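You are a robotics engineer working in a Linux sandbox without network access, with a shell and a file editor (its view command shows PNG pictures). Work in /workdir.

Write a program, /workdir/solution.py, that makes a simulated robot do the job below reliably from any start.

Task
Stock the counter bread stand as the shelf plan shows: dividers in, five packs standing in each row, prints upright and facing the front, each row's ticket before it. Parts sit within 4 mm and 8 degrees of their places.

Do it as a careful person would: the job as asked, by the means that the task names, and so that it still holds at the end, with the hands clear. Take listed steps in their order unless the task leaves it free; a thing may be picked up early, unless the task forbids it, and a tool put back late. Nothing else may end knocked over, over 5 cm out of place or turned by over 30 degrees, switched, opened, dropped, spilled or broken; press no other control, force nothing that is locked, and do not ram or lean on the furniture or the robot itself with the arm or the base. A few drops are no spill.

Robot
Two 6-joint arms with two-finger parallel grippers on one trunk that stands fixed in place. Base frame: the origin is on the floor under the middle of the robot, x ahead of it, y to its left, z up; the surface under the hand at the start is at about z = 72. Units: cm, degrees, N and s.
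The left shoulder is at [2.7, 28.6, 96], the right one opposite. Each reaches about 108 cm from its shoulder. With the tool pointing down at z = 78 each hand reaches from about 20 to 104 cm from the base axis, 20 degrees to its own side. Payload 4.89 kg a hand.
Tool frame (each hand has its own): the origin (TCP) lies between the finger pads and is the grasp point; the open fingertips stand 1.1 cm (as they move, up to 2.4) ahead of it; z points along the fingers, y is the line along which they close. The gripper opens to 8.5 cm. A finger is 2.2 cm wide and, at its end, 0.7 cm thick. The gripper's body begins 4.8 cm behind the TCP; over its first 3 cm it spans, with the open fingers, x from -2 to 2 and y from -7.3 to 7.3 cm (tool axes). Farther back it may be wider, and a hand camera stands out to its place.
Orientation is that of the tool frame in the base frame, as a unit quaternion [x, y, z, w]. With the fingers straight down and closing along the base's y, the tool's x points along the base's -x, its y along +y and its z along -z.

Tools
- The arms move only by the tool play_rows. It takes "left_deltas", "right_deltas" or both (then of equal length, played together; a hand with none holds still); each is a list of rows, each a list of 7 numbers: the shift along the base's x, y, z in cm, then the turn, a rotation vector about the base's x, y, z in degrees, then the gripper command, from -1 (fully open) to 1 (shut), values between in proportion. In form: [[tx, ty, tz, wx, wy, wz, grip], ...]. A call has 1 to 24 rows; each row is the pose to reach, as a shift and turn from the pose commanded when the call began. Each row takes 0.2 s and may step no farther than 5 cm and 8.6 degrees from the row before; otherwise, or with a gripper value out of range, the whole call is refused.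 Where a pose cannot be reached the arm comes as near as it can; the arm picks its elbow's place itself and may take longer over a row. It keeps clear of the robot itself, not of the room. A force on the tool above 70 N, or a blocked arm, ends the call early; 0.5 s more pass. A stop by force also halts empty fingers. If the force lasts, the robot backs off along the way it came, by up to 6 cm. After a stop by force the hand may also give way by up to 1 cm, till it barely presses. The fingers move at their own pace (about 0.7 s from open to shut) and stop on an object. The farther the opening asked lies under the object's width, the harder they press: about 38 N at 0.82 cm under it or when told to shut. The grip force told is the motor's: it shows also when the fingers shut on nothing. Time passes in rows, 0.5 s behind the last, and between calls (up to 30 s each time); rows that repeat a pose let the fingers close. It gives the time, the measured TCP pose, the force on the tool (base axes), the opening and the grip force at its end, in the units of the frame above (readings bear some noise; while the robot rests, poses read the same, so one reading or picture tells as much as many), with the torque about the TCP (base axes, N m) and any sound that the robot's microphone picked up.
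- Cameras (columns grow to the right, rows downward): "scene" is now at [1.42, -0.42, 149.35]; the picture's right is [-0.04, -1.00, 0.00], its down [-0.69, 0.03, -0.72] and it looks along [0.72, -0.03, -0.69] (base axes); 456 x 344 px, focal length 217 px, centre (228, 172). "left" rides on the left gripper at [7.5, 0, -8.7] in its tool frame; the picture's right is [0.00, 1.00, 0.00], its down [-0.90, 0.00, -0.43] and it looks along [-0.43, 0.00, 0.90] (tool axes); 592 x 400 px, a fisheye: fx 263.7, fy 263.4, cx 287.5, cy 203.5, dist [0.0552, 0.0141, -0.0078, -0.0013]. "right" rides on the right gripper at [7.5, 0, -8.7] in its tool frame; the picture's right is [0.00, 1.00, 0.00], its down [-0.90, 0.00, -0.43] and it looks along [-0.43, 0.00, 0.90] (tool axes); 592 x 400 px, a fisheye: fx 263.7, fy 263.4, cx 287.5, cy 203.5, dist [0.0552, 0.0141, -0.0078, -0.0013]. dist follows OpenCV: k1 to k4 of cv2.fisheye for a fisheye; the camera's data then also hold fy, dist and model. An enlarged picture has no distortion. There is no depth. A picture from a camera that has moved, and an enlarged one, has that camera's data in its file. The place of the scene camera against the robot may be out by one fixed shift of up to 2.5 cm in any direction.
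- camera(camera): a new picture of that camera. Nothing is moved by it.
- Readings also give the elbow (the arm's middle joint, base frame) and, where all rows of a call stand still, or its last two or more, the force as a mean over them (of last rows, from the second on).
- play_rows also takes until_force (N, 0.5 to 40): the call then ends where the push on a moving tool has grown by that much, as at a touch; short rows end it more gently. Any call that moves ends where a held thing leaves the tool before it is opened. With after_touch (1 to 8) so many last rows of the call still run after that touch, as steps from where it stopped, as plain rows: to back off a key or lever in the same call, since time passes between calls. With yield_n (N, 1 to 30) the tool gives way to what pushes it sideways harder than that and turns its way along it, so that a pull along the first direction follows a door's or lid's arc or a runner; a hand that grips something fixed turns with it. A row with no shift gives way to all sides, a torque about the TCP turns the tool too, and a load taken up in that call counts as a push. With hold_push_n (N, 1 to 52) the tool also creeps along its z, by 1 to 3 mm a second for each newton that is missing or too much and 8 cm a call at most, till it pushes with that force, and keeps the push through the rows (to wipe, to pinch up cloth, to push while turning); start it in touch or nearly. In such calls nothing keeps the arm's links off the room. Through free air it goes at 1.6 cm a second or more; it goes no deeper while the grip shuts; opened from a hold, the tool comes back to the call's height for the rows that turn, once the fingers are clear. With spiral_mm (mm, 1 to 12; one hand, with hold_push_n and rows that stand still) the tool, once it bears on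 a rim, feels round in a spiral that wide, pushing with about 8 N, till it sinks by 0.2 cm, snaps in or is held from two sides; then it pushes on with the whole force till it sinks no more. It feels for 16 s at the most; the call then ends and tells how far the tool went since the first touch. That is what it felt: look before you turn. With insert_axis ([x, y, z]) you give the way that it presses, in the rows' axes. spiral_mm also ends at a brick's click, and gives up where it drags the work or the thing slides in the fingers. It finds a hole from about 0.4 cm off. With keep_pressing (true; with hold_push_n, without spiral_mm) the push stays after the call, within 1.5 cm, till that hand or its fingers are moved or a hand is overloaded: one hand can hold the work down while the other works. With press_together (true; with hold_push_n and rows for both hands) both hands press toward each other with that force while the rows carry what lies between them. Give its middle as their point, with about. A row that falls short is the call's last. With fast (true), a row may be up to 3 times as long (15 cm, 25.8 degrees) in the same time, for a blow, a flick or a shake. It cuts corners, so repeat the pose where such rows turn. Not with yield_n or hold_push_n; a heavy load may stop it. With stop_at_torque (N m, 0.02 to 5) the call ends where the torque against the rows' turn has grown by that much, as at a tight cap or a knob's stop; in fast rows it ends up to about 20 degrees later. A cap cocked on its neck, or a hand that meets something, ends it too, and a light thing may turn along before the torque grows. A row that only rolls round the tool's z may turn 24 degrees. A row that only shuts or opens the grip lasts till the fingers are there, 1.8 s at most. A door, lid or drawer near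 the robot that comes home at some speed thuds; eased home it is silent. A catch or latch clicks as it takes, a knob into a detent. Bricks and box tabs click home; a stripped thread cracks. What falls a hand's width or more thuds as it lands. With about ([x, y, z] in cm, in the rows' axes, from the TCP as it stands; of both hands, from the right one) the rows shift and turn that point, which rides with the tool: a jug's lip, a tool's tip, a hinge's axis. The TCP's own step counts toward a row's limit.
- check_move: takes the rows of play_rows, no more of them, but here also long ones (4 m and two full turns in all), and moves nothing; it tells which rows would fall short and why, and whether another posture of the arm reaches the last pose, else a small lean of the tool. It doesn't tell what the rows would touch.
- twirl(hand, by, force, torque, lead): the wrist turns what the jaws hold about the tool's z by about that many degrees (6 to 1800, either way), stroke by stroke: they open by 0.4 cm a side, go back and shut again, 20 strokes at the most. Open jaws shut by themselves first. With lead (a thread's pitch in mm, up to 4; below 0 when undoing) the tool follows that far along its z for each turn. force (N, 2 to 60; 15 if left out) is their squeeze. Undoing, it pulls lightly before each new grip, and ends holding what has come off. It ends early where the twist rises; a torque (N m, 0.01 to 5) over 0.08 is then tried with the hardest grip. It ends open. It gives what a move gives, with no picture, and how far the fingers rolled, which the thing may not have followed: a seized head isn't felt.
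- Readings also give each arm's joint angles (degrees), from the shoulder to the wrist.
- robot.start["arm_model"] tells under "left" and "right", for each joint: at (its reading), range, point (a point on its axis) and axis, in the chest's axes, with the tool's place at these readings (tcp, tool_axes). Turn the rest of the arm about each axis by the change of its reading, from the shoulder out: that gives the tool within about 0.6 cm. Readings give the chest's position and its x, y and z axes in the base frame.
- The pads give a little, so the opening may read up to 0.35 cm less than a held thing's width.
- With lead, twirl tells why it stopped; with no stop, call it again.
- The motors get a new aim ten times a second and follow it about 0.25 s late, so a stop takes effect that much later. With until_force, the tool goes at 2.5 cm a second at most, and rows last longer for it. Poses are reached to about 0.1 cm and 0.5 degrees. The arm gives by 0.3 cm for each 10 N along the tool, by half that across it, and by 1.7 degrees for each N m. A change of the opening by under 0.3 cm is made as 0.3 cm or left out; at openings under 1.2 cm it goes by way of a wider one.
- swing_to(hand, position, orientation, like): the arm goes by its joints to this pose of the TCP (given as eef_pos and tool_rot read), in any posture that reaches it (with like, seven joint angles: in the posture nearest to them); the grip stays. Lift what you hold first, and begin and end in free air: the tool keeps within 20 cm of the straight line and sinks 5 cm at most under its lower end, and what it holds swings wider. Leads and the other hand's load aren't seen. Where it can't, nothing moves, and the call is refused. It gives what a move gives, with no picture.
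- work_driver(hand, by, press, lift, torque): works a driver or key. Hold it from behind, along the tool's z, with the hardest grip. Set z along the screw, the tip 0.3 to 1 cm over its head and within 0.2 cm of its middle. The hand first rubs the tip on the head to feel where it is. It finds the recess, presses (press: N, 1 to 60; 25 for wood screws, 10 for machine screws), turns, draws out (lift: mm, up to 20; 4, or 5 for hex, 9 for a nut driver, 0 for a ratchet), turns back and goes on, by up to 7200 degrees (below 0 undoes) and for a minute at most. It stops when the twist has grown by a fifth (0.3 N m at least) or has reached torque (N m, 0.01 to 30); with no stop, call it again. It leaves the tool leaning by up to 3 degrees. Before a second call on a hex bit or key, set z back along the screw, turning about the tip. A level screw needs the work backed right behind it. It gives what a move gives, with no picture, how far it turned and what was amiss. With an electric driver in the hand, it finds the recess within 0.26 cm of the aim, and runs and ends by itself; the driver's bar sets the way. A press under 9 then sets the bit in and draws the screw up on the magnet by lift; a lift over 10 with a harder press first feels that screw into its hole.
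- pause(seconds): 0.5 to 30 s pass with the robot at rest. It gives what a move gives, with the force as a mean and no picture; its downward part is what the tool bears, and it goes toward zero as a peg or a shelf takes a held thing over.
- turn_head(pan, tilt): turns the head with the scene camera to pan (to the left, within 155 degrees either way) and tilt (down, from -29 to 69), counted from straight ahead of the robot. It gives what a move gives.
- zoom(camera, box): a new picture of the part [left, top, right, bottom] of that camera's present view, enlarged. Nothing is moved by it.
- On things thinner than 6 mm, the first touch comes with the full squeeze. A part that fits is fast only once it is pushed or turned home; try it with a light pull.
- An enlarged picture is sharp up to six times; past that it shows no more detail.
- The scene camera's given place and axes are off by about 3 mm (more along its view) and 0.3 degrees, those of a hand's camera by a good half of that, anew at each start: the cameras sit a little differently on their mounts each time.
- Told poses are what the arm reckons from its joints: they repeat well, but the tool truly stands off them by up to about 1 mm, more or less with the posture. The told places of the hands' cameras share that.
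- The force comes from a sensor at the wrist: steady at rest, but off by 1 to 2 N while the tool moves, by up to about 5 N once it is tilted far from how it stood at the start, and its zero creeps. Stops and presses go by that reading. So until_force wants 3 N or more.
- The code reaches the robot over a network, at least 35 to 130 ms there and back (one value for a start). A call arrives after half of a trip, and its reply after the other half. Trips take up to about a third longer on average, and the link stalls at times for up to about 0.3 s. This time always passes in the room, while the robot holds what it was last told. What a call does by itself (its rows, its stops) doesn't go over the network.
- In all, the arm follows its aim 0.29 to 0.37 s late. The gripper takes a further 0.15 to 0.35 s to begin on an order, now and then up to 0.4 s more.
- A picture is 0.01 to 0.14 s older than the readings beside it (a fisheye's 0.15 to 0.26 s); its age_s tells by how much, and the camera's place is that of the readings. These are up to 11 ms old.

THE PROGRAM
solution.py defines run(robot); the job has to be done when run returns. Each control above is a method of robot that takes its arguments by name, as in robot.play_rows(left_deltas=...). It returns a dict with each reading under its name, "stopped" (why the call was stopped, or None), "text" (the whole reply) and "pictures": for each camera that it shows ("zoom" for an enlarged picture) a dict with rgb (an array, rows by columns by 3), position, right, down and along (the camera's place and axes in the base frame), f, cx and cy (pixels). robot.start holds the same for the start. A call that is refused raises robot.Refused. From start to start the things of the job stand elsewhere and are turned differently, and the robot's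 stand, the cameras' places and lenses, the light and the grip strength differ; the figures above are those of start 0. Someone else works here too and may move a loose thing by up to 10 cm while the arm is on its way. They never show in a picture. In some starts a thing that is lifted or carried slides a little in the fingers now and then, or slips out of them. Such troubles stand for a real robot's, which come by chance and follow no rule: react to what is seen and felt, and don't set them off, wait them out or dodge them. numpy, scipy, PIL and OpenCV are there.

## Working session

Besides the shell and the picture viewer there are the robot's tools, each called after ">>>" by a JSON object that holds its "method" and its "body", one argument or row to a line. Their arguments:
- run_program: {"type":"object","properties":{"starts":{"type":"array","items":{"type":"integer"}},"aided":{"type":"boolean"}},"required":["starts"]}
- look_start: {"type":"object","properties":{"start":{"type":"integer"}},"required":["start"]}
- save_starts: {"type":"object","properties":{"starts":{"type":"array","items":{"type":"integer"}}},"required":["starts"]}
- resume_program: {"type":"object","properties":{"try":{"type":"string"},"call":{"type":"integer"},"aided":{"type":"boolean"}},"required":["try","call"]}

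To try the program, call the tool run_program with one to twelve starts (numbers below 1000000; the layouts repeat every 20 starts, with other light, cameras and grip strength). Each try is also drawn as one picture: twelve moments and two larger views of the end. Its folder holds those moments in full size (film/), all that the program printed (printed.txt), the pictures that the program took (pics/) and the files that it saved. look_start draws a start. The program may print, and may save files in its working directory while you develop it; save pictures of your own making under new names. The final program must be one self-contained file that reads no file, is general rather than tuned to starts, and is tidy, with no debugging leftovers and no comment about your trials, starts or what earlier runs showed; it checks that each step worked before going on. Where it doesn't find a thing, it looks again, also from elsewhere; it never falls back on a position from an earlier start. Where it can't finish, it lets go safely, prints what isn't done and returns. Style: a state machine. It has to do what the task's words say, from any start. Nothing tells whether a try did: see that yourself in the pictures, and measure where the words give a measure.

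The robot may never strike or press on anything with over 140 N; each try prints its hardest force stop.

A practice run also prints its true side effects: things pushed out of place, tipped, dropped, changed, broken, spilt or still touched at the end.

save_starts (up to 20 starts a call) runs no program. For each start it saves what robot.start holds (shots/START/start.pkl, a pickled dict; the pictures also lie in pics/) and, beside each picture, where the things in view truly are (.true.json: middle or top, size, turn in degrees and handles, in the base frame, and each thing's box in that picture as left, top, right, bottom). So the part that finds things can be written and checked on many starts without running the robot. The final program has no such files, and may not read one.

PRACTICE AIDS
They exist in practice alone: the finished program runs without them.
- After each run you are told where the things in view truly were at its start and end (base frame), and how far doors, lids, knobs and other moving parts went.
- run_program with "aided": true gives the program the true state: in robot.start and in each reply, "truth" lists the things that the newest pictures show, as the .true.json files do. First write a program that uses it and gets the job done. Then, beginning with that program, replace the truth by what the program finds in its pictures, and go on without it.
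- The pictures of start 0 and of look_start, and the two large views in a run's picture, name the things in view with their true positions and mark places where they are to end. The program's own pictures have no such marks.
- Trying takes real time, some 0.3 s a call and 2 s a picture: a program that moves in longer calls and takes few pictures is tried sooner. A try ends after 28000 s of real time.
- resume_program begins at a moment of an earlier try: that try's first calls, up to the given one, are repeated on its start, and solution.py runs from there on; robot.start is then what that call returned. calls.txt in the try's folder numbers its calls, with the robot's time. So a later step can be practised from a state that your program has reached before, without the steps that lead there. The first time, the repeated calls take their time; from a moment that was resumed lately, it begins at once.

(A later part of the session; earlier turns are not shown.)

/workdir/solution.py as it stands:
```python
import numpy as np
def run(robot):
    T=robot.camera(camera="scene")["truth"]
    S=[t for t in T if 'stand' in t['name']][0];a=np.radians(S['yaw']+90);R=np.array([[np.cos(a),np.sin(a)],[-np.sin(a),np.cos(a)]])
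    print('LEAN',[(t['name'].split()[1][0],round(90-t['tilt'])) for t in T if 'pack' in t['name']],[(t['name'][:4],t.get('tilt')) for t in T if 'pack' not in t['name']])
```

>>> {"method": "resume_program", "body": {
  "try": "068_start134",
  "call": 485,
  "aided": true
}}

```text
start 134: the program ran to its end; ended at 1127 s after 1 calls; force stops 0; side effects: none; picture: runs/069_start134/film.png
truly, at the start (base frame, cm): counter bread stand middle [72.4, 1.0, 76.0], turned -95.0 degrees; row divider middle [73.6, -42.6, 75.3], turned -73.0 degrees; row divider middle [74.6, -46.0, 75.3], turned -73.0 degrees; fresh soft roll pack middle [60.9, -29.9, 75.7], turned -91.0 degrees; fresh soft roll pack middle [66.1, -29.9, 75.7], turned -91.0 degrees; fresh soft roll pack middle [71.3, -29.9, 75.7], turned -91.0 degrees; fresh soft roll pack middle [76.5, -29.9, 75.7], turned -91.0 degrees; fresh soft roll pack middle [81.6, -29.9, 75.7], turned -91.0 degrees; soft roll ticket middle [96.0, -43.8, 75.0], turned -99.0 degrees; fresh milk roll pack middle [74.5, 47.5, 75.7], turned -108.0 degrees; fresh milk roll pack middle [79.4, 46.0, 75.7], turned -108.0 degrees; fresh milk roll pack middle [84.4, 44.4, 75.7], turned -108.0 degrees; fresh milk roll pack middle [89.4, 42.8, 75.7], turned -108.0 degrees; fresh milk roll pack middle [94.2, 41.3, 75.7], turned -108.0 degrees; milk roll ticket middle [98.5, -28.8, 75.0], turned -99.0 degrees; fresh bean roll pack middle [70.7, 35.6, 75.7], turned -108.0 degrees
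truly, at the end (base frame, cm): counter bread stand middle [72.4, 1.0, 76.0], turned -95.0 degrees; row divider middle [74.9, 7.1, 76.9], turned -95.0 degrees; row divider middle [73.8, -5.4, 76.9], turned -95.0 degrees; fresh soft roll pack middle [82.2, 12.8, 77.7], turned -95.0 degrees; fresh soft roll pack middle [78.6, 13.1, 77.7], turned -95.0 degrees; fresh soft roll pack middle [75.0, 13.4, 77.7], turned -94.0 degrees; fresh soft roll pack middle [71.4, 13.7, 77.7], turned -94.0 degrees; fresh soft roll pack middle [67.9, 14.1, 77.7], turned -93.0 degrees; soft roll ticket middle [61.3, 14.7, 75.0], turned -95.0 degrees; fresh milk roll pack middle [81.1, 0.3, 77.7], turned -94.0 degrees; fresh milk roll pack middle [77.5, 0.6, 77.7], turned -93.0 degrees; fresh milk roll pack middle [73.9, 0.9, 77.7], turned -94.0 degrees; fresh milk roll pack middle [70.3, 1.3, 77.7], turned -93.0 degrees; fresh milk roll pack middle [66.7, 1.7, 77.7], turned -93.0 degrees; milk roll ticket middle [60.2, 2.1, 75.0], turned -95.0 degrees; fresh bean roll pack middle [80.0, -12.3, 77.7], turned -94.0 degrees
LEAN [('s', 18), ('s', 16), ('s', 15), ('s', 16), ('s', 16), ('m', 14), ('m', 16), ('m', 15), ('m', 17), ('m', 19), ('b', 14)] [('coun', 0), ('row ', 0), ('row ', 0), ('soft', 0), ('milk', 0)]
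```

>>> {"method": "resume_program", "body": {
  "try": "068_start129",
  "call": 486,
  "aided": true
}}

```text
start 129: the program ran to its end; ended at 1124 s after 1 calls; force stops 0; side effects: none; picture: runs/070_start129/film.png
truly, at the start (base frame, cm): counter bread stand middle [71.9, -9.7, 76.0], turned -97.0 degrees; row divider middle [64.6, -49.4, 75.3], turned -100.0 degrees; row divider middle [63.9, -52.9, 75.3], turned -100.0 degrees; fresh soft roll pack middle [52.5, -39.0, 75.7], turned -91.0 degrees; fresh soft roll pack middle [57.7, -39.1, 75.7], turned -91.0 degrees; fresh soft roll pack middle [62.9, -39.2, 75.7], turned -91.0 degrees; fresh soft roll pack middle [68.1, -39.2, 75.7], turned -91.0 degrees; fresh soft roll pack middle [73.2, -39.3, 75.7], turned -92.0 degrees; soft roll ticket middle [92.3, -51.2, 75.0], turned -71.0 degrees; fresh milk roll pack middle [63.7, 32.5, 75.7], turned -81.0 degrees; fresh milk roll pack middle [68.8, 33.3, 75.7], turned -81.0 degrees; fresh milk roll pack middle [73.9, 34.1, 75.7], turned -81.0 degrees; fresh milk roll pack middle [79.1, 34.9, 75.7], turned -81.0 degrees; fresh milk roll pack middle [84.1, 35.8, 75.7], turned -82.0 degrees; milk roll ticket middle [87.3, -36.9, 75.0], turned -71.0 degrees; fresh bean roll pack middle [65.6, 20.1, 75.7], turned -81.0 degrees
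truly, at the end (base frame, cm): counter bread stand middle [71.9, -9.8, 76.0], turned -97.0 degrees; row divider middle [74.6, -3.7, 76.9], turned -97.0 degrees; row divider middle [73.0, -16.2, 76.9], turned -98.0 degrees; fresh soft roll pack middle [82.2, 1.8, 77.7], turned -97.0 degrees; fresh soft roll pack middle [78.6, 2.1, 77.7], turned -97.0 degrees; fresh soft roll pack middle [75.1, 2.5, 77.7], turned -96.0 degrees; fresh soft roll pack middle [71.5, 3.0, 77.7], turned -96.0 degrees; fresh soft roll pack middle [67.9, 3.5, 77.7], turned -96.0 degrees; soft roll ticket middle [61.4, 4.4, 75.0], turned -98.0 degrees; fresh milk roll pack middle [80.5, -10.9, 77.7], turned -97.0 degrees; fresh milk roll pack middle [77.0, -10.4, 77.7], turned -96.0 degrees; fresh milk roll pack middle [73.4, -9.9, 77.7], turned -96.0 degrees; fresh milk roll pack middle [69.8, -9.3, 77.7], turned -95.0 degrees; fresh milk roll pack middle [66.3, -8.9, 77.7], turned -96.0 degrees; milk roll ticket middle [59.8, -8.1, 75.0], turned -98.0 degrees; fresh bean roll pack middle [78.9, -23.2, 77.7], turned -98.0 degrees
LEAN [('s', 15), ('s', 15), ('s', 15), ('s', 16), ('s', 17), ('m', 13), ('m', 15), ('m', 17), ('m', 18), ('m', 18), ('b', 17)] [('coun', 0), ('row ', 0), ('row ', 0), ('soft', 0), ('milk', 0)]
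```

>>> {"method": "resume_program", "body": {
  "try": "068_start120",
  "call": 628,
  "aided": true
}}

```text
start 120: the program ran to its end; ended at 1549 s after 1 calls; force stops 0; side effects: none; picture: runs/071_start120/film.png
truly, at the start (base frame, cm): counter bread stand middle [76.9, -5.5, 76.0], turned -95.0 degrees; row divider middle [80.9, -47.7, 75.3], turned -74.0 degrees; row divider middle [81.8, -51.2, 75.3], turned -74.0 degrees; fresh soft roll pack middle [68.1, -35.3, 75.7], turned -86.0 degrees; fresh soft roll pack middle [73.3, -34.9, 75.7], turned -86.0 degrees; fresh soft roll pack middle [78.5, -34.5, 75.7], turned -86.0 degrees; fresh soft roll pack middle [83.7, -34.0, 75.7], turned -86.0 degrees; fresh soft roll pack middle [88.8, -33.6, 75.7], turned -86.0 degrees; soft roll ticket middle [98.6, -41.4, 75.0], turned -122.0 degrees; fresh milk roll pack middle [69.3, 40.7, 75.7], turned -88.0 degrees; fresh milk roll pack middle [74.5, 41.0, 75.7], turned -88.0 degrees; fresh milk roll pack middle [79.7, 41.2, 75.7], turned -88.0 degrees; fresh milk roll pack middle [84.9, 41.5, 75.7], turned -88.0 degrees; fresh milk roll pack middle [90.0, 41.7, 75.7], turned -88.0 degrees; milk roll ticket middle [106.7, -28.5, 75.0], turned -122.0 degrees; fresh bean roll pack middle [69.9, 28.2, 75.7], turned -88.0 degrees
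truly, at the end (base frame, cm): counter bread stand middle [76.9, -5.5, 76.0], turned -95.0 degrees; row divider middle [79.4, 0.6, 76.9], turned -95.0 degrees; row divider middle [78.3, -11.9, 76.9], turned -95.0 degrees; fresh soft roll pack middle [86.7, 6.4, 77.7], turned -96.0 degrees; fresh soft roll pack middle [83.1, 6.7, 77.7], turned -95.0 degrees; fresh soft roll pack middle [79.6, 7.1, 77.7], turned -94.0 degrees; fresh soft roll pack middle [76.0, 7.3, 77.7], turned -94.0 degrees; fresh soft roll pack middle [72.4, 7.7, 77.7], turned -94.0 degrees; soft roll ticket middle [65.8, 8.1, 75.0], turned -95.0 degrees; fresh milk roll pack middle [85.6, -6.3, 77.7], turned -95.0 degrees; fresh milk roll pack middle [82.0, -5.9, 77.7], turned -94.0 degrees; fresh milk roll pack middle [78.5, -5.6, 77.7], turned -94.0 degrees; fresh milk roll pack middle [74.9, -5.2, 77.7], turned -93.0 degrees; fresh milk roll pack middle [71.3, -4.9, 77.7], turned -93.0 degrees; milk roll ticket middle [64.7, -4.4, 75.0], turned -95.0 degrees; fresh bean roll pack middle [84.6, -18.7, 77.7], turned -95.0 degrees
LEAN [('s', 15), ('s', 15), ('s', 15), ('s', 16), ('s', 19), ('m', 16), ('m', 15), ('m', 15), ('m', 16), ('m', 18), ('b', 14)] [('coun', 0), ('row ', 0), ('row ', 0), ('soft', 0), ('milk', 0)]
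```

```bash
cd /workdir && cp dev/bak/final068.py solution.py && cmp solution.py runs/068_start134/solution.py && echo identical && python -m pyflakes solution.py; python -c "import solution; print(callable(solution.run))"; awk 'length>120' solution.py | wc -l; grep -n -i "truth\|open(\|pickle\|imwrite\|trial\|start [0-9]\|debug\|TODO:" solution.py; grep -n "print(" solution.py; sed -n 1,40p solution.py; rm -rf __pycache__
```

```text
identical
True
0
1704:        if not self.todo:
676:            print("Trouble: something was heard to crack.")
1501:                print(f"Trouble: {reason}.")
1506:        print(f"Not done: {', '.join(undone)}." if undone else "The stand is stocked.")
"""Stocks the counter bread stand: dividers, then packs, then tickets.

Lengths are in cm and angles in degrees; a pose is a 4 x 4 matrix in the base frame.
The axes of the stand and of every part: x to its back, y to its left, z to its top.
"""
import collections
import dataclasses
import functools
import itertools

import cv2
import numpy as np
from scipy import ndimage
from scipy.spatial.transform import Rotation

TABLE_Z = 72.0
EDGE_X = 48.0
UP = np.array([0.0, 0.0, 1.0])


# ---------------------------------------------------------------- poses

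def shift(x=0.0, y=0.0, z=0.0):
    pose = np.eye(4)
    pose[:3, 3] = x, y, z
    return pose


def twist(vector):
    """The pose made of a shift (first three numbers) and a rotation vector (last three)."""
    pose = shift(*vector[:3])
    pose[:3, :3] = cv2.Rodrigues(np.radians(np.asarray(vector[3:], float)))[0]
    return pose


def untwist(pose):
    return np.concatenate([pose[:3, 3], Rotation.from_matrix(pose[:3, :3]).as_rotvec(degrees=True)])


def turn(x=0.0, y=0.0, z=0.0):
python3.13: No module named pyflakes
```

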